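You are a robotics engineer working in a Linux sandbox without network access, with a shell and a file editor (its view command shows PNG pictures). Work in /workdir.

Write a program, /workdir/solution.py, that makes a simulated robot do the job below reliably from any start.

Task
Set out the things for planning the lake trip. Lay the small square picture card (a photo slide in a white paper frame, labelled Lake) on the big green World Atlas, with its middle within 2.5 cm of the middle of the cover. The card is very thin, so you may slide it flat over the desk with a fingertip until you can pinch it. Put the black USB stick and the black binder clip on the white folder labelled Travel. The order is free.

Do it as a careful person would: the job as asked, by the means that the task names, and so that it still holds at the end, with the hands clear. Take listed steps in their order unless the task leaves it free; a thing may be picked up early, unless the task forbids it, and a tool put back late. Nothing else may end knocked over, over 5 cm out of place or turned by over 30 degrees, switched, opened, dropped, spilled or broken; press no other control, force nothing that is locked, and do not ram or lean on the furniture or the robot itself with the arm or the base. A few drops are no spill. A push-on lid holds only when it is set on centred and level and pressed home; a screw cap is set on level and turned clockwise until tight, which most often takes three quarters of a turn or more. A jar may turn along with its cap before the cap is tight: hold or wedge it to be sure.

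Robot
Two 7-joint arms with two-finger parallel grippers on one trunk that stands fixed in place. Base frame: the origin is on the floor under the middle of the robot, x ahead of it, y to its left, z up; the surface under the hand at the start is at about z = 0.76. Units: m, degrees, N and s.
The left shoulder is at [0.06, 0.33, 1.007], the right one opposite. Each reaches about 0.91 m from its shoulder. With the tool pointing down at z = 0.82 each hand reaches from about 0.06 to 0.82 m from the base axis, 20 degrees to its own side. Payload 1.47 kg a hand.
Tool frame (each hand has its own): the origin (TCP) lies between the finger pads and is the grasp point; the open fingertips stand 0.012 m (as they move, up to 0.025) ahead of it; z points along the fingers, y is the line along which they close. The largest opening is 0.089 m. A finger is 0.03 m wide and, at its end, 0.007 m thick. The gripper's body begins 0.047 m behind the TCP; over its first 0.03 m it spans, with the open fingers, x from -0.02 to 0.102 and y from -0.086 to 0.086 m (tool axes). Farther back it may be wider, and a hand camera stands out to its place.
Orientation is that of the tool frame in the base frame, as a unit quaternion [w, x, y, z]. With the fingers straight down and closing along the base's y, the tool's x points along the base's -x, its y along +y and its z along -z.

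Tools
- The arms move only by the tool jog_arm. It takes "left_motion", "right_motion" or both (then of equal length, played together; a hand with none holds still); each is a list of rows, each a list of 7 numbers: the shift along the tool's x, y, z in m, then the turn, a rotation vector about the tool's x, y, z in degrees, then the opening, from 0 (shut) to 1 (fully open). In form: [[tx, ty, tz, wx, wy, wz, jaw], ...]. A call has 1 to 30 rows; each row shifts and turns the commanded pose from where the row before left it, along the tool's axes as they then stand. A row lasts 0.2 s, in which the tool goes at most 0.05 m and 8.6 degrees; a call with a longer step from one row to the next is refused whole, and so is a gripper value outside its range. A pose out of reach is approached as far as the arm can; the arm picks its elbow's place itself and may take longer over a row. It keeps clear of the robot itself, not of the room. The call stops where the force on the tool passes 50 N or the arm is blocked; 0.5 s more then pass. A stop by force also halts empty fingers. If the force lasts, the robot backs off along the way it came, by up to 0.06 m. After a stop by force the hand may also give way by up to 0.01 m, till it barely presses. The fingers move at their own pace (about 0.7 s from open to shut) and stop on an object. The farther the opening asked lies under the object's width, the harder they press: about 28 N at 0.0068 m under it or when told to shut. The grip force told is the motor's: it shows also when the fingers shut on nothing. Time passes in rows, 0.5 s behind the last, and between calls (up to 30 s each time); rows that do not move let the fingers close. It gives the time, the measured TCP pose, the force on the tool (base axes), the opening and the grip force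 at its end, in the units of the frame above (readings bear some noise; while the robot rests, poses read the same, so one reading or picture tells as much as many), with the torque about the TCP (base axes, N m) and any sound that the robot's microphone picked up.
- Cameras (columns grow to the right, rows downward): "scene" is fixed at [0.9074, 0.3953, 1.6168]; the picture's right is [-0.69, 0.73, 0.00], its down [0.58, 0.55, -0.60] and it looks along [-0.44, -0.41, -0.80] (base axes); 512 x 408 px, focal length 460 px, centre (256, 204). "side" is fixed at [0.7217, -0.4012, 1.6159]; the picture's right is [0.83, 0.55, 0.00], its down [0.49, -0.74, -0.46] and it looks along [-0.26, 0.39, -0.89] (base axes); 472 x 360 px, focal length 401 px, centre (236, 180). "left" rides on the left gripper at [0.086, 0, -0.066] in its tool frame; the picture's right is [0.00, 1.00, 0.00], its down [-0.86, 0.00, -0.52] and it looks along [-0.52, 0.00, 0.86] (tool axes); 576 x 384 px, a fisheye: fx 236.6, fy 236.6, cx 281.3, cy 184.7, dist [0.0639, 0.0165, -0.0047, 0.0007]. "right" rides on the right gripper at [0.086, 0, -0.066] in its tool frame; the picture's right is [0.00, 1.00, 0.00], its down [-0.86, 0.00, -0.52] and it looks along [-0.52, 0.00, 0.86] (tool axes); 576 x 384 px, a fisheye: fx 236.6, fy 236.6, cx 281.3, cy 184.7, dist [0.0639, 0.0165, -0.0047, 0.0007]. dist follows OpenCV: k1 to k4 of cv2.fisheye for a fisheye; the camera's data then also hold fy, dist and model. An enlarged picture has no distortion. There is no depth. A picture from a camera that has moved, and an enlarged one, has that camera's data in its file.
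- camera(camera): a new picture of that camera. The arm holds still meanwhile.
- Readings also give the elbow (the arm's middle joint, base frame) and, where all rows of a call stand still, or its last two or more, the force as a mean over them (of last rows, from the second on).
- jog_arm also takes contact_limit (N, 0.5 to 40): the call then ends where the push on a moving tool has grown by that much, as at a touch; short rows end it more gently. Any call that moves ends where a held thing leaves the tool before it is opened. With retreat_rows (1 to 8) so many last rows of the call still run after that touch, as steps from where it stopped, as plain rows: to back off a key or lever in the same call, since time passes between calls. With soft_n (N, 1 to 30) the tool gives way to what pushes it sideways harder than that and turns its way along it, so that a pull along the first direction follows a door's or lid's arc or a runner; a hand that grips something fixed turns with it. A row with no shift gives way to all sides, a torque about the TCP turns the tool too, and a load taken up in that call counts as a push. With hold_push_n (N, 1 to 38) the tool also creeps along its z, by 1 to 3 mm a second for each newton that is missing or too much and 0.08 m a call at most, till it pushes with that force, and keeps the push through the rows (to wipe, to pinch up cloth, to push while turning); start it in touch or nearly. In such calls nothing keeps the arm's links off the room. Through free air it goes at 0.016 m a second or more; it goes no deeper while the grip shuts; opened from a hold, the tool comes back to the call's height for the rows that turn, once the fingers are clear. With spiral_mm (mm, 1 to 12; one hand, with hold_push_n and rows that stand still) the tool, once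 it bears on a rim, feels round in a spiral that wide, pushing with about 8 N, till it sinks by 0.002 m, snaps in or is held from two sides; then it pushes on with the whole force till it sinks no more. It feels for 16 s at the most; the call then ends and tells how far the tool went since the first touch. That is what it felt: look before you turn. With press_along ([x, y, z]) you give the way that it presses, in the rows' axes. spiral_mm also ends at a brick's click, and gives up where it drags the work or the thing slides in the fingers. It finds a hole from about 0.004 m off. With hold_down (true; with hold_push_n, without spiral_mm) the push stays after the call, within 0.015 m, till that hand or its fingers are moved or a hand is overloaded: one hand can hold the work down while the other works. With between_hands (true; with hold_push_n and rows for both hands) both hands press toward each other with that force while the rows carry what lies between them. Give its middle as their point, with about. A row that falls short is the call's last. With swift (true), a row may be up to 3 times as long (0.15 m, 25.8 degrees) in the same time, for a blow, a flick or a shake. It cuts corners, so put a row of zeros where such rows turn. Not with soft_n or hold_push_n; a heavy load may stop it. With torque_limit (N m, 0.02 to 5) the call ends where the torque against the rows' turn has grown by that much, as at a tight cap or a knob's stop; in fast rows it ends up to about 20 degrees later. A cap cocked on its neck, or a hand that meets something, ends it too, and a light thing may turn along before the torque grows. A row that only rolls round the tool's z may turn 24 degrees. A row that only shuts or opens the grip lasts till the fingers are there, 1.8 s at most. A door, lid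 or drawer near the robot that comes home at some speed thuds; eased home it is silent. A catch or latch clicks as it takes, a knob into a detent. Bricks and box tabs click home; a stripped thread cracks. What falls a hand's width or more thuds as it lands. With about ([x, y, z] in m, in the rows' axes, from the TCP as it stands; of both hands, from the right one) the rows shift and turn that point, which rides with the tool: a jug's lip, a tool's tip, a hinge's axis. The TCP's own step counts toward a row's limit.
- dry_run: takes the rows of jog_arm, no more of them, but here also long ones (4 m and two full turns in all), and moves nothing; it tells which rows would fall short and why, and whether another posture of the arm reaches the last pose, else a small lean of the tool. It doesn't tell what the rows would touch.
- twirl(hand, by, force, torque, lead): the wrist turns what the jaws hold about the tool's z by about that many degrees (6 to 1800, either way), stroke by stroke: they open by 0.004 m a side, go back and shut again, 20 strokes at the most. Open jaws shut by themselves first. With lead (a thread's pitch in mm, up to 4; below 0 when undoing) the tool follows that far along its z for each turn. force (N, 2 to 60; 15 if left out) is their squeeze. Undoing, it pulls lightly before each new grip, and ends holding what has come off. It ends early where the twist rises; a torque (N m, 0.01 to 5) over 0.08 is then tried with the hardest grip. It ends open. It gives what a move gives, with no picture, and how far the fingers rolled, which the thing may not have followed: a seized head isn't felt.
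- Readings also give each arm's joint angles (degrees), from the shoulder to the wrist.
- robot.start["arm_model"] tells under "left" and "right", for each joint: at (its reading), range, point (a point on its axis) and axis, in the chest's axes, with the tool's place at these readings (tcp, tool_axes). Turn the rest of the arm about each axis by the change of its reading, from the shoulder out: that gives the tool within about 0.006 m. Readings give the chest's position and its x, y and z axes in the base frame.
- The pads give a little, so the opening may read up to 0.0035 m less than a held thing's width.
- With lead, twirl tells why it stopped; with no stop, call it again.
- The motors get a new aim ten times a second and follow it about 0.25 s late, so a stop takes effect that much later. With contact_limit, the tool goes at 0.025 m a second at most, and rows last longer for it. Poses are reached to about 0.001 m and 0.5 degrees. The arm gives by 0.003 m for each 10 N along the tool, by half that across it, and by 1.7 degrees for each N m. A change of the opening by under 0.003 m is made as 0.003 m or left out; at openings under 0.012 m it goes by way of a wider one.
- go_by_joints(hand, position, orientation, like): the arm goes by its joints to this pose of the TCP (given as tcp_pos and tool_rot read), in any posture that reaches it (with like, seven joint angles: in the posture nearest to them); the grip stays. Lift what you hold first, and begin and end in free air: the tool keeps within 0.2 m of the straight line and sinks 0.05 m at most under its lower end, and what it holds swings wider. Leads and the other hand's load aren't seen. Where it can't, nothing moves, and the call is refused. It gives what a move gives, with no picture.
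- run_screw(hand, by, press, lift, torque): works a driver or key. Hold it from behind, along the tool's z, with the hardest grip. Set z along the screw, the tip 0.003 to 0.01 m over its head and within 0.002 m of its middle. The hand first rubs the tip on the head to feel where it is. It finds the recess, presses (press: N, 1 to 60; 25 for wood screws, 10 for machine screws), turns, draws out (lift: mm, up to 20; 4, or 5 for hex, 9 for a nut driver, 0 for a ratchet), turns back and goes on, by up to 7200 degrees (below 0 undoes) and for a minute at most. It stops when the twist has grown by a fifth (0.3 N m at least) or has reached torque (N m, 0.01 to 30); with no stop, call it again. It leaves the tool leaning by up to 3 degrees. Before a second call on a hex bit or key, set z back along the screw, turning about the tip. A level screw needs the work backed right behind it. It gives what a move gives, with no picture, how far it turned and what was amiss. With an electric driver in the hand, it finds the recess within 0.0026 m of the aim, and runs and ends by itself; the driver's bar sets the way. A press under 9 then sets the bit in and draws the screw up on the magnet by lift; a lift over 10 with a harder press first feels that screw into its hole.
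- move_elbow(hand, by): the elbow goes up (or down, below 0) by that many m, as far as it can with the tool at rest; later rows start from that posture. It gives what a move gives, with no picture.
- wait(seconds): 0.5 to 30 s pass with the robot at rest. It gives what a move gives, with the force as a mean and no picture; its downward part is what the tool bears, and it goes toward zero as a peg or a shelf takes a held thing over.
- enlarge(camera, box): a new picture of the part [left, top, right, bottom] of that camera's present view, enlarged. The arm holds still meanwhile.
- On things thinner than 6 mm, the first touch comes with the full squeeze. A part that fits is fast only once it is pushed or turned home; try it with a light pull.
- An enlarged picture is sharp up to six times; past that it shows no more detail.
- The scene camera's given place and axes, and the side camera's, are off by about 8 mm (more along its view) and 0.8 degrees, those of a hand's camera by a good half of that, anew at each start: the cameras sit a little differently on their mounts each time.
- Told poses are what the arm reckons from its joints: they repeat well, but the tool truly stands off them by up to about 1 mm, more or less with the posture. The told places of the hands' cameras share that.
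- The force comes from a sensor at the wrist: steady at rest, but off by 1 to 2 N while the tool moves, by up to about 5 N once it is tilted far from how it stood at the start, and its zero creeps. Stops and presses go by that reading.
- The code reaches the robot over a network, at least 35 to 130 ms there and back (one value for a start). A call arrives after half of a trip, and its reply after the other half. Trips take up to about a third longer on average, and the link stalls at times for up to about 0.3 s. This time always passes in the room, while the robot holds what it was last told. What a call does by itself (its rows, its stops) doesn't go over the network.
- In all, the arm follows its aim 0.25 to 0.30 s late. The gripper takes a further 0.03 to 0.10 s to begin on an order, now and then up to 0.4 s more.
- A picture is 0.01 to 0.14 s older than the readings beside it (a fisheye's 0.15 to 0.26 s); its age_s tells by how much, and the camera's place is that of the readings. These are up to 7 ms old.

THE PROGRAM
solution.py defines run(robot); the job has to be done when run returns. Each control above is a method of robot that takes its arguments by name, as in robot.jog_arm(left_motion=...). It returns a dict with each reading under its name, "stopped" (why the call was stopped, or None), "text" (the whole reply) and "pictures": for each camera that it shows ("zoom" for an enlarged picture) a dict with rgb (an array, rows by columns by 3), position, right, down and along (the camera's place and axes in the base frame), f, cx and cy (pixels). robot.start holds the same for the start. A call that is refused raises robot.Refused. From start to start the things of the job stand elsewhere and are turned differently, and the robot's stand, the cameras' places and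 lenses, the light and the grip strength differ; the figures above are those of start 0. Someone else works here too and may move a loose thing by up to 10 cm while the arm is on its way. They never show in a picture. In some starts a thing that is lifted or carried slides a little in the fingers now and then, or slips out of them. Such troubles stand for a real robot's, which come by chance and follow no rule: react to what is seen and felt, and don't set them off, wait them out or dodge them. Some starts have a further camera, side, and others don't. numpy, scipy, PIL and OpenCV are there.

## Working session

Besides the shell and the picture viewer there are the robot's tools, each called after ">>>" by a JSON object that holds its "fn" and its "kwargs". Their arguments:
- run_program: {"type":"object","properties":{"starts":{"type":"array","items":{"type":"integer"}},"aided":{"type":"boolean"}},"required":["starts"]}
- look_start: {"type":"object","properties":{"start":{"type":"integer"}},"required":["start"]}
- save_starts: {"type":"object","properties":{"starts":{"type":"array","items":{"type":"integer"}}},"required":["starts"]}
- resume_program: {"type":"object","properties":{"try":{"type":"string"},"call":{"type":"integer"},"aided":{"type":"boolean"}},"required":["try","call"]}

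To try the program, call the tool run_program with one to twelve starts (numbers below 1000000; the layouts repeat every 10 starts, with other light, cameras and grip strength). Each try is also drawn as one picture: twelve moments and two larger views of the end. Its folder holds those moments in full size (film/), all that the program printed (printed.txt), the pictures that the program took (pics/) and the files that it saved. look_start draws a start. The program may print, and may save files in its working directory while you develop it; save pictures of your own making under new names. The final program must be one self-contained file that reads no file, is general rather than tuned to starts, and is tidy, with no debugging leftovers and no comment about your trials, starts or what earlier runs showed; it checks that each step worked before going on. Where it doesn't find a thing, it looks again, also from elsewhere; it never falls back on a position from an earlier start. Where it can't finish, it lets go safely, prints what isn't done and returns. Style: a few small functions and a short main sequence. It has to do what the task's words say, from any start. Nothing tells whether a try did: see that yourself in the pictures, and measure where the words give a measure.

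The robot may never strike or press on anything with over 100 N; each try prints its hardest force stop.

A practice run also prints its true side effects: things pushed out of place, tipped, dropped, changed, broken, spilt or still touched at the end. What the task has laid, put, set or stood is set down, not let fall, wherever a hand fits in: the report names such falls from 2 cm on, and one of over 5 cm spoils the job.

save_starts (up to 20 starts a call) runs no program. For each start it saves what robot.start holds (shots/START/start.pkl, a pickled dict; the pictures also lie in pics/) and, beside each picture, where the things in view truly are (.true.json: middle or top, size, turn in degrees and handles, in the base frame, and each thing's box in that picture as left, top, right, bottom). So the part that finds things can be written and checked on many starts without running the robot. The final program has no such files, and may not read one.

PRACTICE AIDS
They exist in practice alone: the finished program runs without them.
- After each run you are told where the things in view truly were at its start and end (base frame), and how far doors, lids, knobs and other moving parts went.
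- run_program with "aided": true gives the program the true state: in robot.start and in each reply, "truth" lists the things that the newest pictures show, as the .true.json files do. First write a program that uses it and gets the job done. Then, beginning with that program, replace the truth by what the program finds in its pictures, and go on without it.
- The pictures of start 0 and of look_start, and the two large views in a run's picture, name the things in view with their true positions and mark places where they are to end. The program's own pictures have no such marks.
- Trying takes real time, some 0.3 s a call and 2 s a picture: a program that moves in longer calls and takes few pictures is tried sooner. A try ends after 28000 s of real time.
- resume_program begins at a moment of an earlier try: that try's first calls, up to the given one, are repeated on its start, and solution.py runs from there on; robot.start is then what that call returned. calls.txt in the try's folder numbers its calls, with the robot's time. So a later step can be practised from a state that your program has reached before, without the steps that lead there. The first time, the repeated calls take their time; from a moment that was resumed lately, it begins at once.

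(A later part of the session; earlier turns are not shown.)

```bash
cd /workdir; ls; ls dev; cat dev/build.sh; wc dev/core.py; cat dev/wrap.py
```

```text
dev
pics
runs
shots
solution.py
start0
build.sh
cat.py
core.py
d1.py
d2.py
d3.py
d4.py
d5.py
e1.py
e2.py
e3.py
e4.py
e5.py
e6.py
e7.py
e8.py
k2.py
kin.py
lib.py
m1.py
m2.py
m_left0.png
m_left1.png
m_right0.png
m_right1.png
m_scene0.png
m_scene1.png
m_side0.png
m_side1.png
mont.py
t1.py
t2.py
t3.py
t4.py
tr.py
v.png
v1.png
v2.png
vis0.py
wrap.py
#!/bin/bash
# dev: core + wrapper (+ optional extra); final: core without #DEV lines
cd /workdir
if [ "$1" = final ]; then grep -v '#DEV' dev/core.py > solution.py
else (cat dev/core.py dev/wrap.py; echo "SAVE = ${SAVE:-True}"; [ -n "$1" ] && cat "$1") > solution.py; fi
python -c "import ast,sys; ast.parse(open('solution.py').read())"
  698  4117 33248 dev/core.py


# ================= dev wrapper =================
import pickle as _pk, sys as _sys, traceback as _tb
np.set_printoptions(precision=4, suppress=True, linewidth=200)
_LOG = []; _ST = {'truth': {}, 'n': 0}
_NAMES = {'USB stick': 'usb stick', 'binder clip': 'binder clip', 'Lake slide': 'photo slide', 'World Atlas': 'book', 'Travel folder': 'file folder'}
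def _true(name):
    name = name.replace(' (weak)', ''); t = _ST['truth'].get(_NAMES[name])
    if not t: return None
    a = np.radians(t['yaw']); c = np.array(t['centre'][:2]); y = t['yaw']
    if name == 'binder clip': c = c - 0.0165*np.array([-np.sin(a), np.cos(a)]); y += 90
    if name == 'USB stick': c = c - 0.007*np.array([np.cos(a), np.sin(a)])
    return c, y
def note(*a):
    if a[0] == 'locate':
        _, name, score, spot = a; t = _true(name)
        _LOG.append(f"   LOC pic{_ST['n']} {name} score={score:.2f} xy={spot.xy} z={spot.z:.3f} yaw={spot.yaw:.0f}" + (f" ERR={np.round((spot.xy-t[0])*1000,1)} {wrap(spot.yaw-t[1],90 if 'a' in name else 360):.0f}" if t else ''))
    else: _LOG.append('   ' + ' '.join(str(x) for x in a))
class _Proxy:
    def __init__(s, robot): s.r = robot; s.start = robot.start; s.Refused = robot.Refused; s.k = 0
    def __getattr__(s, name):
        def f(**k):
            who = '<'.join([fr.name for fr in _tb.extract_stack()[-2:-7:-1] if fr.name not in ('<genexpr>', 'jog', 'glide', 'persist', 'run', '_run')][:3])
            try: r = getattr(s.r, name)(**k)
            except s.Refused as e:
                _LOG.append(f'REFUSED {name} {who} {e}'); raise
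            s.k += 1
            if 't' in r: _ST['last'] = r
            h = k.get('hand') or k.get('camera') or ('left' if 'left_motion' in k else 'right')
            if r.get('pictures'):
                _ST['n'] += 1
                for t in sorted(r.get('truth', []), key=lambda t: t['centre'][2]):
                    if t['name'] != 'file folder' or t['centre'][2] > 0.79: _ST['truth'][t['name']] = t
                if SAVE: _pk.dump({**_ST['last'], **r, 'call': k, 'who': who}, open(f"p{_ST['n']:03d}.pkl", 'wb'))
            elif name != 'wait' and h in ('left', 'right'):
                _LOG.append(f"{s.k} t={r['t']} {h[0].upper()} {who} p={np.array(r[h+'_tcp_pos'])} F={np.array(r[h+'_ft_force'])} w={r[h+'_gripper_width']} q={np.round(r[h+'_joint angles']).astype(int).tolist()}" + (f" STOP {r['stopped']}" if r['stopped'] else '') + (' SOUND' if 'thud' in r['text'] else ''))
            _ST['t'] = r.get('t', _ST.get('t'))
            return r
        return f
_run = run
_print = print
def print(*a):
    _LOG.append('PRINT ' + ' '.join(map(str, a))); _print(f"[{_ST.get('t')}]", *a)
def run(robot):
    try: _run(_Proxy(robot))
    finally: open('log.txt', 'w').write('\n'.join(_LOG) + '\n')
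```

```bash
cd /workdir; sed -n 1,420p dev/core.py
```

```text
"""Put the USB stick and the binder clip on the Travel folder and lay the Lake slide on the World Atlas.

Things are found by matching their outlines in top views made from the hand cameras' pictures.
What only the right hand reaches is passed to the left hand by way of the atlas's cover.
The slide is drawn over the desk's edge with a fingertip, pinched there and laid down.
"""
from collections import namedtuple

import cv2
import numpy as np
from scipy.optimize import least_squares
from scipy.spatial.transform import Rotation

DESK = 0.76             # height of the desk top
CLEAR = 0.93            # TCP height at which the hand passes over what stands on the desk
TIP = 0.025             # how far nearly shut fingertips stand ahead of the TCP
OPEN = 0.0888           # the largest opening
FINGER = 0.03, 0.0125   # a finger's width, and its thickness some way up

Thing = namedtuple("Thing", "name size outline period least_score")
Spot = namedtuple("Spot", "xy z yaw")   # z is the height of the surface that a thing lies on


class Failed(Exception):
    """A step didn't work."""


# ---------------------------------------------------------------- geometry

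def wrap(angle, period=360):
    return (angle + period / 2) % period - period / 2


def turn(yaw):
    """The rotation about the vertical by this many degrees."""
    return Rotation.from_euler("z", yaw, degrees=True).as_matrix()


def down(yaw):
    """Tool orientation with the fingers down; at yaw 0 the camera is on the robot's side."""
    return turn(yaw) @ np.diag([-1.0, 1.0, -1.0])


def slanted(heading, dip):
    """Tool orientation with one finger over the other, pointing along a heading and dipping."""
    c, s = np.cos(np.radians(dip)), np.sin(np.radians(dip))
    return turn(heading) @ np.array([[0, -s, c], [-1, 0, 0], [0, -c, -s]])


def place(spot, offsets):
    """The points at these offsets in a spot's own axes."""
    return spot.xy + offsets @ turn(spot.yaw)[:2, :2].T


def outside(thing, spot, xy):
    """How far points lie outside a rectangular thing (below 0: inside)."""
    local = (xy - spot.xy) @ turn(spot.yaw)[:2, :2]
    return np.max(np.abs(local) - np.array(thing.size[:2]) / 2, axis=-1)


def grid(count):
    """Points that fill the square from -1 to 1."""
    steps = np.linspace(-1, 1, count)
    return np.array([[x, y] for x in steps for y in steps])


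# ---------------------------------------------------------------- outlines, given in mm
# An outline is a list of parts; a part is a list of ways in which it may show, each an array of edge points.

def line(corners, step):
    """Edge points (x, y, z, nx, ny) along a path; the normal points to the path's left, into the thing."""
    rows = []
    for a, b in zip(np.array(corners[:-1], float), np.array(corners[1:], float)):
        length = np.hypot(*(b - a)[:2])
        count = max(1, round(length / step))
        normal = (a[1] - b[1]) / length, (b[0] - a[0]) / length
        rows += [[*(a + (b - a) * (i + 0.5) / count) / 1000, *normal] for i in range(count)]
    return np.array(rows)


def mirrored(corners):
    """The corners at y < 0 and then their mirror images."""
    return corners + [(x, -y, z) for x, y, z in corners[::-1]]


def rectangle(length, width, z, step):
    corners = mirrored([(-length / 2, -width / 2, z), (length / 2, -width / 2, z)])
    return line(corners + corners[:1], step)


def inverse(points):
    return points * [1, 1, 1, -1, -1]


def wire(corners, step):
    """Both sides of a thin wire that runs along a path."""
    middle = line(corners, step)
    side = np.c_[middle[:, 3:] * 0.0009, np.zeros((len(middle), 3))]
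    return np.r_[middle - side, inverse(middle + side)]


def stick_outline():
    """The origin is the middle of the body; the plug points along x."""
    corners = mirrored([(-22, -7, 6), (-20, -9.2, 6), (20.5, -9.2, 6), (22.7, -6, 6), (35.5, -6, 7)])
    return [[line(corners + corners[:1], 2.5)]]


def clip_outline():
    """The origin is the middle of the body, whose sides show by their upper or lower edge; the handles point along x."""
    upper = mirrored([(-8.8, -16, 16), (8.5, -16, 12.5)])
    lower = mirrored([(-8.8, -16, 1), (11, -16, 7)])
    handle = wire(mirrored([(15.5, -5.1, 8.7), (30, -6.3, 8.7), (34, -2.5, 8.7)]), 3)
    return [[line([rim[i - 1], rim[i]], 2) for rim in (upper, lower)] for i in range(4)] + [[handle, inverse(handle)]]


STICK = Thing("USB stick", (0.044, 0.018, 0.009), stick_outline(), 360, 0.52)
CLIP = Thing("binder clip", (0.018, 0.032, 0.017), clip_outline(), 360, 0.42)
CARD = Thing("Lake slide", (0.05, 0.05, 0.001),
             [[rectangle(50, 50, 1, 4)], [inverse(rectangle(34.7, 22.7, 1, 3))]], 180, 0.65)
ATLAS = Thing("World Atlas", (0.3, 0.3, 0.035), [[rectangle(300, 300, 35, 10)]], 90, 0.45)
FOLDER = Thing("Travel folder", (0.298, 0.232, 0.043), [[rectangle(298, 232, 43, 8)]], 180, 0.3)

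# Cues: weights on the logarithms of red, green and blue that make a thing stand out from its ground.
LESS_RED, MORE_RED, LIGHT, DARK = (-1, 1, 0), (1, -1, 0), (0, 0.3, 0), (0, -0.3, 0)


# ---------------------------------------------------------------- vision

def project(camera, points):
    """Pixel coordinates of points in the base frame."""
    rays = points - camera["position"]
    x, y, z = (rays @ camera[axis] for axis in ("right", "down", "along"))
    if camera.get("model") == "fisheye":
        radius = np.hypot(x, y) + 1e-9
        angle = np.arctan2(radius, z)
        scale = angle * np.polyval([*camera["dist"][::-1], 1], angle ** 2) / radius
    else:
        scale = 1 / np.maximum(z, 1e-6)
    return np.stack([camera["cx"] + camera["f"] * scale * x, camera["cy"] + camera["f"] * scale * y], -1)


def carried(camera, rotation, position):
    """The camera turned by this rotation and set at this position."""
    return {**camera, "position": position, **{k: rotation @ camera[k] for k in ("right", "down", "along")}}


def colours(picture, xy, z):
    """Logarithms of the colours at a table of places on a level plane; NaN where they are out of view."""
    pixels = project(picture, np.dstack([xy, np.full(xy.shape[:2], z)])).astype(np.float32)
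    image = np.log(cv2.GaussianBlur(picture["rgb"].astype(np.float32), (0, 0), 0.8) + 4)
    return cv2.remap(image, pixels, None, cv2.INTER_LINEAR, borderValue=(np.nan,) * 3)


def top_view(picture, cue, xy, z, cells, cell):
    """The cue on a level plane, `cells` cells to each side of xy; rows run along x, columns along y."""
    steps = np.arange(-cells, cells + 1) * cell
    return colours(picture, xy + np.dstack(np.meshgrid(steps, steps, indexing="ij")), z) @ np.float32(cue)


def edges(view, cell):
    """The view's gradient along x and y, scaled to a length near 1 at clear edges and near 0 elsewhere."""
    gradient = np.gradient(cv2.GaussianBlur(view, (0, 0), max(1.1, 0.0007 / cell)), min(cell * 1000, 1.0))
    return np.nan_to_num(gradient / (np.hypot(*gradient) + 0.012)).astype(np.float32)


def match(picture, cue, outline, near, reach, cell, yaws):
    """The fits of an outline within `reach` of a spot as (score up to 1, spot), the best first."""
    points = np.vstack([way for part in outline for way in part])
    cells, margin = round(reach / cell), int(np.hypot(*points[:, :2].T).max() / cell) + 2
    size = 2 * cells + 1
    layers = {level: edges(top_view(picture, cue, near.xy, near.z + level / 500, cells + margin, cell), cell)
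              for level in set(np.round(points[:, 2] * 500))}

    def support(way, axes):
        total = np.zeros((size, size), np.float32)
        corners = np.round(way[:, :2] @ axes / cell).astype(int) + margin
        for (i, j), normal, level in zip(corners, way[:, 3:] @ axes, np.round(way[:, 2] * 500)):
            for gradient, weight in zip(layers[level], normal):
                cv2.scaleAdd(gradient[i:i + size, j:j + size], weight, total, total)
        return total

    totals = np.array([sum(np.max([support(way, turn(yaw)[:2, :2].T) for way in part], axis=0) for part in outline)
                       for yaw in yaws])
    scores = totals.max(axis=0) / sum(len(part[0]) for part in outline)
    while True:
        i, j = np.unravel_index(scores.argmax(), scores.shape)
        yield scores[i, j], Spot(near.xy + (np.array([i, j]) - cells) * cell, near.z, yaws[totals[:, i, j].argmax()])
        cv2.circle(scores, (int(j), int(i)), 15, -1, -1)


def candidates(picture, cue, thing, near, reach):
    """Spots within `reach` of a spot where the picture shows the thing's outline, as (score to spare, spot)."""
    cell, step = (0.003, 1.5) if thing.size[0] > 0.1 else (0.0007, 4)
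    for score, spot in match(picture, cue, thing.outline, near, reach, cell, np.arange(0, thing.period, step)):
        if score < thing.least_score - 0.04:
            note("locate", thing.name + " (weak)", score, spot) if score > 0.3 else None  #DEV
            return
        yaws = spot.yaw + step * np.linspace(-1, 1, 9)
        score, spot = next(match(picture, cue, thing.outline, spot, 3 * cell, cell / 2, yaws))
        note("locate", thing.name, score, spot)  #DEV
        if score >= thing.least_score:
            yield score - thing.least_score, spot


def is_black(picture, cue, thing, spot):
    """True if the body at this spot is dark and stands out from an even ground."""
    half, square = np.array(thing.size[:2]) / 2, grid(9)
    ring = square[np.abs(square).max(axis=1) == 1]
    body = colours(picture, place(spot, square * (half - 0.003))[None], spot.z + 0.85 * thing.size[2])[0]
    ground = colours(picture, place(spot, ring * (half + 0.009))[None], spot.z + thing.size[2] / 2)[0]
    brighter = np.median(body.max(axis=1)) - np.median(ground.max(axis=1))
    contrast = np.median(body @ cue) - np.percentile(ground @ cue, 65)
    unevenness = max(np.ptp(np.percentile(body[:, 1], [10, 60])), np.ptp(np.percentile(ground[:, 1], [25, 70])))
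    note("black", np.round([brighter, contrast, unevenness], 2))  #DEV
    return brighter < 0.2 and 0.015 < contrast < 0.5 and unevenness < 0.6


def is_labelled(picture, spot, word):
    """True if this word stands on the label in the corner of the folder at this spot."""
    ink = cv2.putText(np.zeros((120, 400), np.uint8), word, (20, 90), cv2.FONT_HERSHEY_SIMPLEX, 3, 255, 8)
    x, y, width, height = cv2.boundingRect(ink)
    ink = cv2.resize(np.float32(ink[y:y + height, x:x + width]), (48, 12), interpolation=cv2.INTER_AREA)
    ink = cv2.GaussianBlur(np.pad(ink, 4), (0, 0), 1)
    corner = np.dstack(np.meshgrid(np.arange(-140, -45), np.arange(110, 55, -1))) / 1000
    views = [colours(picture, place(spot, sign * corner), spot.z + FOLDER.size[2]) @ np.float32(DARK) for sign in (1, -1)]
    fits = [cv2.matchTemplate(view + np.random.default_rng(0).normal(0, 0.002, view.shape).astype(np.float32), ink,
                              cv2.TM_CCOEFF_NORMED).max() for view in views if not np.isnan(view).any()]
    note("label", np.round(fits, 2))  #DEV
    return max(fits, default=0) > 0.65


def mount_error(pictures, tools, xy, z):
    """The shift and turn of a hand camera, in tool axes, that make its views of a printed plane agree."""
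    cells, cell = 200, 0.0005
    views = [top_view(picture, MORE_RED, xy, z, cells, cell) for picture in pictures]
    views = [np.uint8(np.clip(np.nan_to_num(view - np.nanmedian(view)) * 600, 0, 255)) for view in views]
    mask = cv2.circle(np.zeros_like(views[0]), (cells, cells), 120, 255, -1)
    first = cv2.goodFeaturesToTrack(cv2.GaussianBlur(views[0], (0, 0), 2), 40, 0.1, 10, mask=mask, blockSize=9)
    if first is None:
        raise Failed("there is no print to calibrate the hand camera on")
    tracks = [cv2.calcOpticalFlowPyrLK(views[0], view, first, None, winSize=(41, 41), maxLevel=3)[0] for view in views]
    seen = [np.c_[xy + (track[:, 0, ::-1] - cells) * cell, np.full(len(first), z)] for track in tracks]

    def misfit(error):
        hits = []
        for picture, tool, points in zip(pictures, tools, seen):
            rays = Rotation.from_rotvec(tool @ error[3:]).apply(points - picture["position"])
            eye = picture["position"] + tool @ error[:3]
            hits.append(eye[:2] + rays[:, :2] * (z - eye[2]) / rays[:, 2:])
        return np.r_[(hits - np.mean(hits, axis=0)).ravel() / 0.001, error[:3] / 0.006, error[3:] / 0.008]

    fit = least_squares(misfit, np.zeros(6), loss="soft_l1", x_scale=0.005)
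    note("calibrate", len(first), fit.x * 1000, np.round([np.median(np.abs(fit.fun[:-6])), np.abs(fit.fun[:-6]).max()], 2))  #DEV
    if np.median(np.abs(fit.fun[:-6])) > 0.7:
        raise Failed("the hand camera's views don't agree")
    return fit.x


# ---------------------------------------------------------------- an arm with its camera

class Arm:
    def __init__(self, robot, hand):
        self.robot, self.hand, self.side = robot, hand, 1 if hand == "left" else -1
        self.shoulder = np.array([0.06, 0.33 * self.side])
        self.rest = np.array([0.40, 0.42 * self.side, 1.03])
        self.read(robot.start)
        self.opening, self.error = OPEN, np.zeros(6)
        camera = robot.start["pictures"][hand]
        self.camera = carried(camera, self.rot.T, self.rot.T @ (camera["position"] - self.pos))

    def read(self, reply):
        self.pos = np.array(reply[self.hand + "_tcp_pos"])
        self.rot = Rotation.from_quat(np.roll(reply[self.hand + "_tool_rot"], -1)).as_matrix()
        self.width = reply[self.hand + "_gripper_width"]
        self.wrist = reply[self.hand + "_joint angles"][6]
        return reply

    def jog(self, rows, **options):
        """Play rows of shift and turn at the present opening; True if something stopped them."""
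        rows = [[*map(float, row), self.opening / OPEN] for row in rows]
        return any(self.read(self.robot.jog_arm(**{self.hand + "_motion": rows[i:i + 30]}, **options))["stopped"]
                   for i in range(0, len(rows), 30))

    def grip(self, opening):
        self.opening = min(opening, OPEN)
        self.jog([np.zeros(6)])

    def glide(self, pos, rot=None, step=0.04, **options):
        """Go straight toward a pose; True if something stopped the hand."""
        shift = self.rot.T @ (pos - self.pos)
        spin = np.zeros(3) if rot is None else Rotation.from_matrix(self.rot.T @ rot).as_rotvec(degrees=True)
        count = int(max(np.linalg.norm(shift) / step, np.linalg.norm(spin) / 8)) + 1
        return self.jog([[*Rotation.from_rotvec(-spin * i / count, degrees=True).apply(shift / count), *spin / count]
                         for i in range(count)], **options)

    def move(self, pos, rot, step=0.04, **options):
        """Go to a pose and make sure that the hand is there."""
        for _ in range(3):
            if self.glide(pos, rot, step, **options):
                raise Failed(f"the {self.hand} hand was stopped on its way")
            if np.linalg.norm(pos - self.pos) < 0.004 and Rotation.from_matrix(self.rot.T @ rot).magnitude() < 0.03:
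                return
        raise Failed(f"the {self.hand} hand can't reach {np.round(pos, 2)}")

    def touch(self, pos, rot=None):
        """Feel toward a place; True if the hand met something."""
        return self.glide(pos, rot, step=0.0025, contact_limit=3)

    def lift(self, z, step=0.04):
        if z > self.pos[2] + 0.0015:
            self.glide([*self.pos[:2], z], step=step)

    def swing(self, pos, rot, joints):
        """Go through free air to a pose, in the posture nearest to these joint angles."""
        quaternion = np.roll(Rotation.from_matrix(rot).as_quat(), 1)
        self.read(self.robot.go_by_joints(hand=self.hand, position=[float(v) for v in pos],
                                          orientation=quaternion.tolist(), like=[float(v) for v in joints]))

    def distance(self, xy):
        return np.linalg.norm(xy - self.shoulder)

    def bearing(self, xy):
        return np.degrees(np.arctan2(*(xy[:2] - self.shoulder)[::-1]))

    def wrist_for(self, xy, yaw):
        """The last joint's angle with the elbow up and the fingers down at this place and yaw."""
        return wrap(180 + self.side * (yaw - self.bearing(xy)))

    def yaw_for(self, xy, wrist=None):
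        """The yaw at which the last joint has this angle; by default a near one with the camera toward the robot."""
        wrist = np.copysign(150, self.wrist - 45) if wrist is None else wrist
        return self.bearing(xy) + self.side * (wrist - 180)

    def park(self):
        """Rise and swing out of the way."""
        if np.linalg.norm(self.pos - self.rest) > 0.01:
            self.lift(CLEAR)
            self.glide(self.rest, turn(self.bearing(self.rest) - self.bearing(self.pos)) @ self.rot)

    def home(self, wrist=-150):
        """Park with the fingers down, the elbow up and the last joint at this angle."""
        self.park()
        joints = [-self.side * self.bearing(self.rest), -25, 0, 130, 0, 75, wrist]
        self.swing(self.rest, down(self.yaw_for(self.rest, wrist)), joints)

    def hover(self, xy, z, yaw=None):
        """Bring the fingers, pointing down, over a place; the wrist is unwound first where it has to be."""
        yaw = self.yaw_for(xy) if yaw is None else yaw
        wrist = self.wrist_for(xy, yaw)
        if abs(wrist) > 172:
            wrist = np.copysign(172, self.wrist)
        if abs(wrist - self.wrist) > 125 or self.rot[2, 2] > -0.95:
            self.home(np.clip(wrist, -160, 160))
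        if np.linalg.norm(xy - self.pos[:2]) > 0.015 or self.rot[:, 0] @ down(yaw)[:, 0] < 0.95:
            self.lift(CLEAR)
            self.move([*xy, max(z, CLEAR)], down(yaw))
        if z < CLEAR or abs(z - self.pos[2]) > 0.005:
            self.move([*xy, z], down(yaw), **({"contact_limit": 5} if z < min(CLEAR, self.pos[2] - 0.005) else {}))

    def look(self, xy=None, z=None, reach=None):
        """A picture from the hand camera at rest: the whole view, or enlarged around a place."""
        self.read(self.robot.wait(seconds=0.5))
        if xy is None:
            picture = self.robot.camera(camera=self.hand)["pictures"][self.hand]
        else:
            camera = carried(self.camera, self.rot, self.pos + self.rot @ self.camera["position"])
            pixels = project(camera, np.array([[*xy, z] + turn(a)[:, 0] * reach for a in range(0, 360, 30)]))
            box = np.clip([pixels.min(axis=0), pixels.max(axis=0)], 0, camera["rgb"].shape[1::-1])
            picture = self.robot.enlarge(camera=self.hand, box=box.astype(int).ravel().tolist())["pictures"]["zoom"]
        rotation = Rotation.from_rotvec(self.rot @ self.error[3:]).as_matrix()
        return carried(picture, rotation, picture["position"] + self.rot @ self.error[:3])

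    def calibrate(self, xy, z):
        """Measure how the camera sits on the hand, by viewing print on a level plane from three sides."""
        self.error, pictures, tools = np.zeros(6), [], []
        for wrist, height in (-150, 0.2), (-35, 0.17), (-95, 0.135):
            self.hover(xy, z + height, self.yaw_for(xy, wrist))
            pictures.append(self.look(xy, z, 0.11))
            tools.append(self.rot)
        self.error = mount_error(pictures, tools, xy, z)

    def slide(self, path, z, force):
        """Press the shut fingertips on a thing whose top is at z and draw it along a path."""
        if not self.touch([*path[0], z + TIP - 0.008]):
            raise Failed("the fingertips met nothing")
        self.jog([np.zeros(6)] * 3, hold_push_n=force)
        for xy in path[1:]:
            if self.glide([*xy, self.pos[2]], step=0.004, hold_push_n=force):
                break
        self.lift(self.pos[2] + 0.012, step=0.003)

    def let_go(self):
        """Set down what the fingers may hold, and rise."""
        if self.opening == 0 and self.width > 0.004:
            self.touch([*self.pos[:2], DESK + TIP - 0.004])
            self.grip(self.width + 0.012)
        self.lift(CLEAR)


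# ---------------------------------------------------------------- the desk and what lies on it

class Desk:
    def __init__(self, robot):
        self.left, self.right = Arm(robot, "left"), Arm(robot, "right")
        self.atlas = self.folder = self.edge = None
        self.expected = {}

    def take(self, arm):
        """Hand the room over the desk to this arm."""
        (self.right if arm is self.left else self.left).park()
        return arm

    def arm_for(self, xy):
        """The left arm wherever it reaches well, as only it reaches the folder."""
        return self.take(self.left if self.left.distance(xy) < max(0.66, self.right.distance(xy)) else self.right)

    def ground(self, xy):
        """The height of the surface at a place, and the cue that shows black things on it."""
        if outside(ATLAS, self.atlas, xy) < 0:
            return DESK + ATLAS.size[2], MORE_RED
```

```bash
cd /workdir; sed -n 420,900p dev/core.py
```

```text
            return DESK + ATLAS.size[2], MORE_RED
        if outside(FOLDER, self.folder, xy) < 0:
            return DESK + FOLDER.size[2], DARK
        return DESK, LESS_RED

    def survey(self, arm, thing, cue, places, height):
        """Find a large thing from these places in turn, and measure it from straight above."""
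        self.take(arm)
        for xy in np.array(places):
            for _ in range(2):
                arm.hover(xy - [0.03, 0], height)
                picture = arm.look()
                spot = next((spot for _, spot in candidates(picture, cue, thing, Spot(xy, DESK, 0), 0.2)
                             if thing is ATLAS or is_labelled(picture, spot, "Travel")), None)
                if not spot:
                    break
                if np.linalg.norm(spot.xy - xy) < 0.04:
                    return spot
                xy = spot.xy
        raise Failed(f"the {thing.name} is not in sight")

    def find_atlas(self):
        places = [(0.45, -0.18), (0.45, -0.35), (0.45, 0.05)]
        self.atlas = self.survey(self.right, ATLAS, LESS_RED, [self.atlas.xy] + places if self.atlas else places, 1.1)

    def find_folder(self):
        places = [(0.65, 0.22), (0.5, 0.35), (0.55, 0.1)]
        self.folder = self.survey(self.left, FOLDER, LIGHT, [self.folder.xy] + places if self.folder else places, 1.05)

    def find_title(self):
        """The middle of the gold lettering on the atlas, which the right hand is over."""
        cells, cell = 60, 0.002
        view = top_view(self.right.look(), MORE_RED, self.atlas.xy, DESK + ATLAS.size[2], cells, cell)
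        gold = np.argwhere(view >= (np.nanmedian(view) + np.nanpercentile(view, 99.5)) / 2)
        return self.atlas.xy + (np.median(gold, axis=0) - cells) * cell

    def see(self, arm, thing, xy, reach):
        """Look for a small thing around a place from where the hand is; gives its spot or None."""
        picture = arm.look(xy, self.ground(xy)[0], 1.15 * reach + 0.045)
        for z, cue in dict.fromkeys(self.ground(point) for point in [xy, *xy + grid(5) * reach]):
            for spare, spot in candidates(picture, LIGHT if thing is CARD else cue, thing, Spot(xy, z, 0), reach):
                if self.ground(spot.xy)[0] != z:
                    continue
                if thing is not CARD:
                    rivals = candidates(picture, cue, CLIP if thing is STICK else STICK, spot, 0.012)
                    if not is_black(picture, cue, thing, spot) or next(rivals, [0])[0] > spare:
                        continue
                self.expected[thing.name] = spot.xy
                return spot

    def search(self, thing, first):
        """Find a small thing: where it is expected, then all over the desk from the first place outward."""
        looks = []
        if thing.name in self.expected:
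            first = self.expected[thing.name]
            looks.append((first, 0.03, DESK + 0.17))
        places = [first] + [self.atlas.xy + [x, y] for x in (0.2, 0.0) for y in (-0.25, -0.05, 0.15, 0.35)]
        places = np.unique(places, axis=0)
        places = places[np.argsort(np.linalg.norm(places - first, axis=1))]
        looks += [(xy + shift, 0.11, DESK + height) for shift, height in ((0, 0.2), ([-0.03, 0.08], 0.24)) for xy in places]
        for xy, reach, height in looks:
            arm = self.arm_for(xy)
            arm.hover(arm.shoulder + (xy - arm.shoulder) * min(1, 0.66 / arm.distance(xy)), height)
            spot = self.see(arm, thing, xy, reach)
            if spot:
                return spot
        raise Failed(f"the {thing.name} is not in sight")

    def close_in(self, arm, thing, spot, yaw, offset=0):
        """Hover just over a thing till it is seen to lie still under the fingers; gives its spot."""
        for _ in range(4):
            arm.hover(spot.xy + offset, spot.z + 0.075, yaw)
            last, spot = spot, self.see(arm, thing, spot.xy, 0.02)
            if not spot:
                raise Failed(f"the {thing.name} is no longer under the hand")
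            if np.linalg.norm(spot.xy - last.xy) < 0.003:
                return spot
        raise Failed(f"the {thing.name} doesn't lie still")


# ---------------------------------------------------------------- the stick and the clip

def room_wanted(desk, spot, opening):
    """How much farther from the atlas a thing on the desk must lie for the open fingers to pass."""
    fingers = place(spot, grid(5) * [FINGER[0] / 2, opening / 2 + FINGER[1]])
    return 0.003 - outside(ATLAS, desk.atlas, fingers).min() if spot.z == DESK else 0


def draw_clear(desk, arm, thing, spot, distance):
    """Slide a thing away from the atlas with a fingertip."""
    steps = np.eye(2) * 0.001
    away = outside(ATLAS, desk.atlas, spot.xy + steps) - outside(ATLAS, desk.atlas, spot.xy - steps)
    desk.expected[thing.name] = goal = spot.xy + away / np.linalg.norm(away) * distance
    arm.grip(0)
    arm.slide([spot.xy, goal], spot.z + thing.size[2], 5)


def pick(arm, thing, spot, yaw):
    """Lower the open fingers around a thing and grip it; if one lands on something, they narrow and try again."""
    for opening in thing.size[1] + 0.003, 0:
        if not arm.touch([*spot.xy, spot.z + TIP + 0.0015], down(yaw)):
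            arm.grip(0)
            break
        arm.lift(arm.pos[2] + 0.002)
        arm.grip(opening)
    if abs(arm.width - thing.size[1]) > 0.005:
        raise Failed(f"the {thing.name} is not in the grip")


def set_down(desk, arm, thing, xy):
    """Carry a gripped thing low over the desk and set it down at a place."""
    z, held = desk.ground(xy)[0] + TIP, arm.width
    height = max(z, arm.pos[2]) + 0.016
    try:
        arm.move([*arm.pos[:2], height], arm.rot, step=0.015)
        arm.move([*xy, height], down(arm.yaw_for(xy)), step=0.025)
    finally:
        desk.expected[thing.name] = arm.pos[:2]
    if abs(arm.width - held) > 0.005:
        raise Failed(f"the {thing.name} has slipped")
    arm.touch([*xy, z - 0.004])
    arm.grip(held + 0.016)
    arm.lift(CLEAR)


def advance_to_folder(desk, thing, offset):
    """Take a thing one step toward its place on the folder; True if it is seen to lie on the folder."""
    spot = desk.search(thing, desk.atlas.xy + [0.2, -0.05])
    if outside(FOLDER, desk.folder, spot.xy) < -0.045:
        return True
    arm, opening = desk.arm_for(spot.xy), thing.size[1] + 0.009
    easiest = 0 if spot.z == DESK else arm.yaw_for(spot.xy, -85)
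    yaw = easiest + wrap(spot.yaw - easiest, 180)
    arm.grip(opening)
    spot = desk.close_in(arm, thing, spot, yaw)
    if abs(wrap(spot.yaw - yaw, 180)) > 12:
        raise Failed(f"the {thing.name} has turned")
    if room_wanted(desk, spot, opening) > 0:
        draw_clear(desk, arm, thing, spot, room_wanted(desk, spot, opening) + 0.009)
    else:
        pick(arm, thing, spot, yaw + wrap(spot.yaw - yaw, 180))
        set_down(desk, arm, thing, desk.folder.xy + offset if arm is desk.left else desk.atlas.xy - [0.08, 0])
    return False


# ---------------------------------------------------------------- the slide

def feel_edge(desk, arm, y):
    """The x of the desk's near edge, felt with the side of the shut fingertips."""
    z = DESK + TIP - 0.007
    for x in desk.atlas.xy[0] - np.array([0.15, 0.18, 0.21]):
        arm.hover(np.array([x, y]), DESK + 0.045, 0)
        if not arm.touch([x, y, z]) and arm.touch([x + 0.15, y, z]):
            edge = arm.pos[0] + FINGER[0] / 2
            arm.glide(arm.pos - [0.01, 0, 0])
            return edge
    raise Failed("the desk's edge was not felt")


def draw_to_edge(desk, arm, spot):
    """Slide the card along the side of the atlas till it juts out over the desk's edge; gives its spot there."""
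    arm.grip(0)
    desk.edge = desk.edge or feel_edge(desk, arm, spot.xy[1] + 0.08)
    goal = np.array([desk.edge + 0.007, desk.atlas.xy[1] + ATLAS.size[1] / 2 + 0.08])
    press = np.array([0.009, 0])    # the fingertips stay over the desk
    for _ in range(4):
        spot = desk.close_in(arm, CARD, spot, 0, press)
        if np.all(np.abs(spot.xy - goal) < [0.003, 0.015]):
            return spot
        lag = [0.002 * np.sign(goal[0] - spot.xy[0]), 0]
        arm.slide(np.array([spot.xy, [max(spot.xy[0], goal[0]), goal[1]], goal + lag]) + press, DESK, 7)
        desk.expected[CARD.name], spot = goal, spot._replace(xy=goal)
    raise Failed("the slide doesn't follow the fingertip")


def pinch(desk, arm, spot):
    """Come along the desk's edge and take the jutting card by its faces; gives its middle in tool axes."""
    rot, grasp = slanted(-70, 10), np.array([desk.edge - 0.026, spot.xy[1] + 0.008, DESK + 0.009])
    beside = grasp + [-0.003, 0.05, 0]
    arm.lift(CLEAR)
    arm.grip(0.04)
    arm.swing([desk.edge + 0.04, spot.xy[1], 0.87], slanted(-65, 20), [25, 10, -7, 160, 120, 70, 100])
    arm.move(grasp + [0.02, 0.03, 0.07], slanted(-70, 25))
    arm.move(beside + [0, 0, 0.05], rot)
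    arm.move(beside, rot, contact_limit=8)
    if not arm.glide(grasp, rot, contact_limit=6):
        arm.grip(0)
        if 0.0005 < arm.width < 0.003:
            return arm.rot.T @ ([*spot.xy, DESK] - arm.pos)
        arm.grip(0.04)
    arm.glide(beside, rot, step=0.01)
    raise Failed("the slide is not in the grip")


def lay_down(desk, arm, middle):
    """Carry the pinched card over the atlas, rest its low edge on the cover and let it lean down flat."""
    heading, cover, start = -130, DESK + ATLAS.size[2], arm.pos[:2]
    rot, ahead = slanted(heading, 55), turn(heading)[:2, 0]
    xy = desk.atlas.xy - middle[0] * rot[:2, 0] - 0.008 * ahead
    way = [(arm.pos + [0, 0, 0.02], arm.rot),
           ([*start + [0.05, 0], cover + 0.045], slanted(-80, 35)),
           ([*start + [0.08, 0], cover + 0.07], slanted(-100, 50)),
           ([*xy, cover + 0.07], rot)]
    for pose in way:
        arm.glide(*pose, step=0.02)
        desk.expected[CARD.name] = (arm.pos + arm.rot @ middle)[:2]
        if arm.width < 0.0005:
            raise Failed("the slide has slipped")
    arm.touch([*arm.pos[:2], cover + 0.02])
    arm.grip(0.045)
    arm.grip(0.08)
    arm.glide(arm.pos + [*-0.05 * ahead, 0.04], step=0.015)


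def advance_to_atlas(desk):
    """Take the card one step toward the middle of the atlas; True if it is seen to lie there."""
    spot = desk.search(CARD, desk.atlas.xy + [0.03, 0.25])
    if np.linalg.norm(spot.xy - desk.atlas.xy) < 0.013:
        return True
    if spot.z == DESK:
        arm = desk.take(desk.left)
        lay_down(desk, arm, pinch(desk, arm, draw_to_edge(desk, arm, spot)))
    else:
        arm = desk.take(desk.right)
        arm.grip(0)
        spot = desk.close_in(arm, CARD, spot, arm.yaw_for(spot.xy))
        desk.expected[CARD.name] = desk.atlas.xy
        arm.slide([spot.xy, desk.atlas.xy], spot.z, 7)
    return False


# ---------------------------------------------------------------- the job

def get_ready(desk):
    """Set both arms upright, calibrate their cameras and find the atlas and the folder."""
    desk.left.home()
    desk.right.home()
    desk.find_atlas()
    title = desk.find_title()
    for arm in desk.right, desk.left:
        desk.take(arm).calibrate(title, DESK + ATLAS.size[2])
    desk.find_folder()
    desk.find_atlas()
    return True


def look_over(desk):
    """Measure the atlas and the folder anew."""
    desk.find_atlas()
    desk.find_folder()
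    return True


def persist(robot, desk, step, *arguments):
    """Repeat a step till it reports success, letting go and rising after each mishap."""
    for _ in range(7):
        try:
            if step(desk, *arguments):
                return True
        except (Failed, robot.Refused) as trouble:
            print("Trying again:", trouble)
            desk.left.let_go()
            desk.right.let_go()
    return False


def run(robot):
    desk = Desk(robot)
    jobs = {"the USB stick on the Travel folder": (advance_to_folder, STICK, [0, 0.04]),
            "the binder clip on the Travel folder": (advance_to_folder, CLIP, [0, -0.04]),
            "the Lake slide on the World Atlas": (advance_to_atlas,)}
    undone = list(jobs)
    for prepare in get_ready, look_over:    # the second round checks that all still holds, and mends it
        if not persist(robot, desk, prepare):
            break
        undone = [name for name, job in jobs.items() if not persist(robot, desk, *job)]
    desk.left.park()
    desk.right.park()
    print("Not done: " + "; ".join(undone) if undone else "Done.")
```

```bash
cd /workdir; dev/build.sh; df -h /workdir | tail -1
```

```text
/dev/vda        252G  1.9G   80G   3% /
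```

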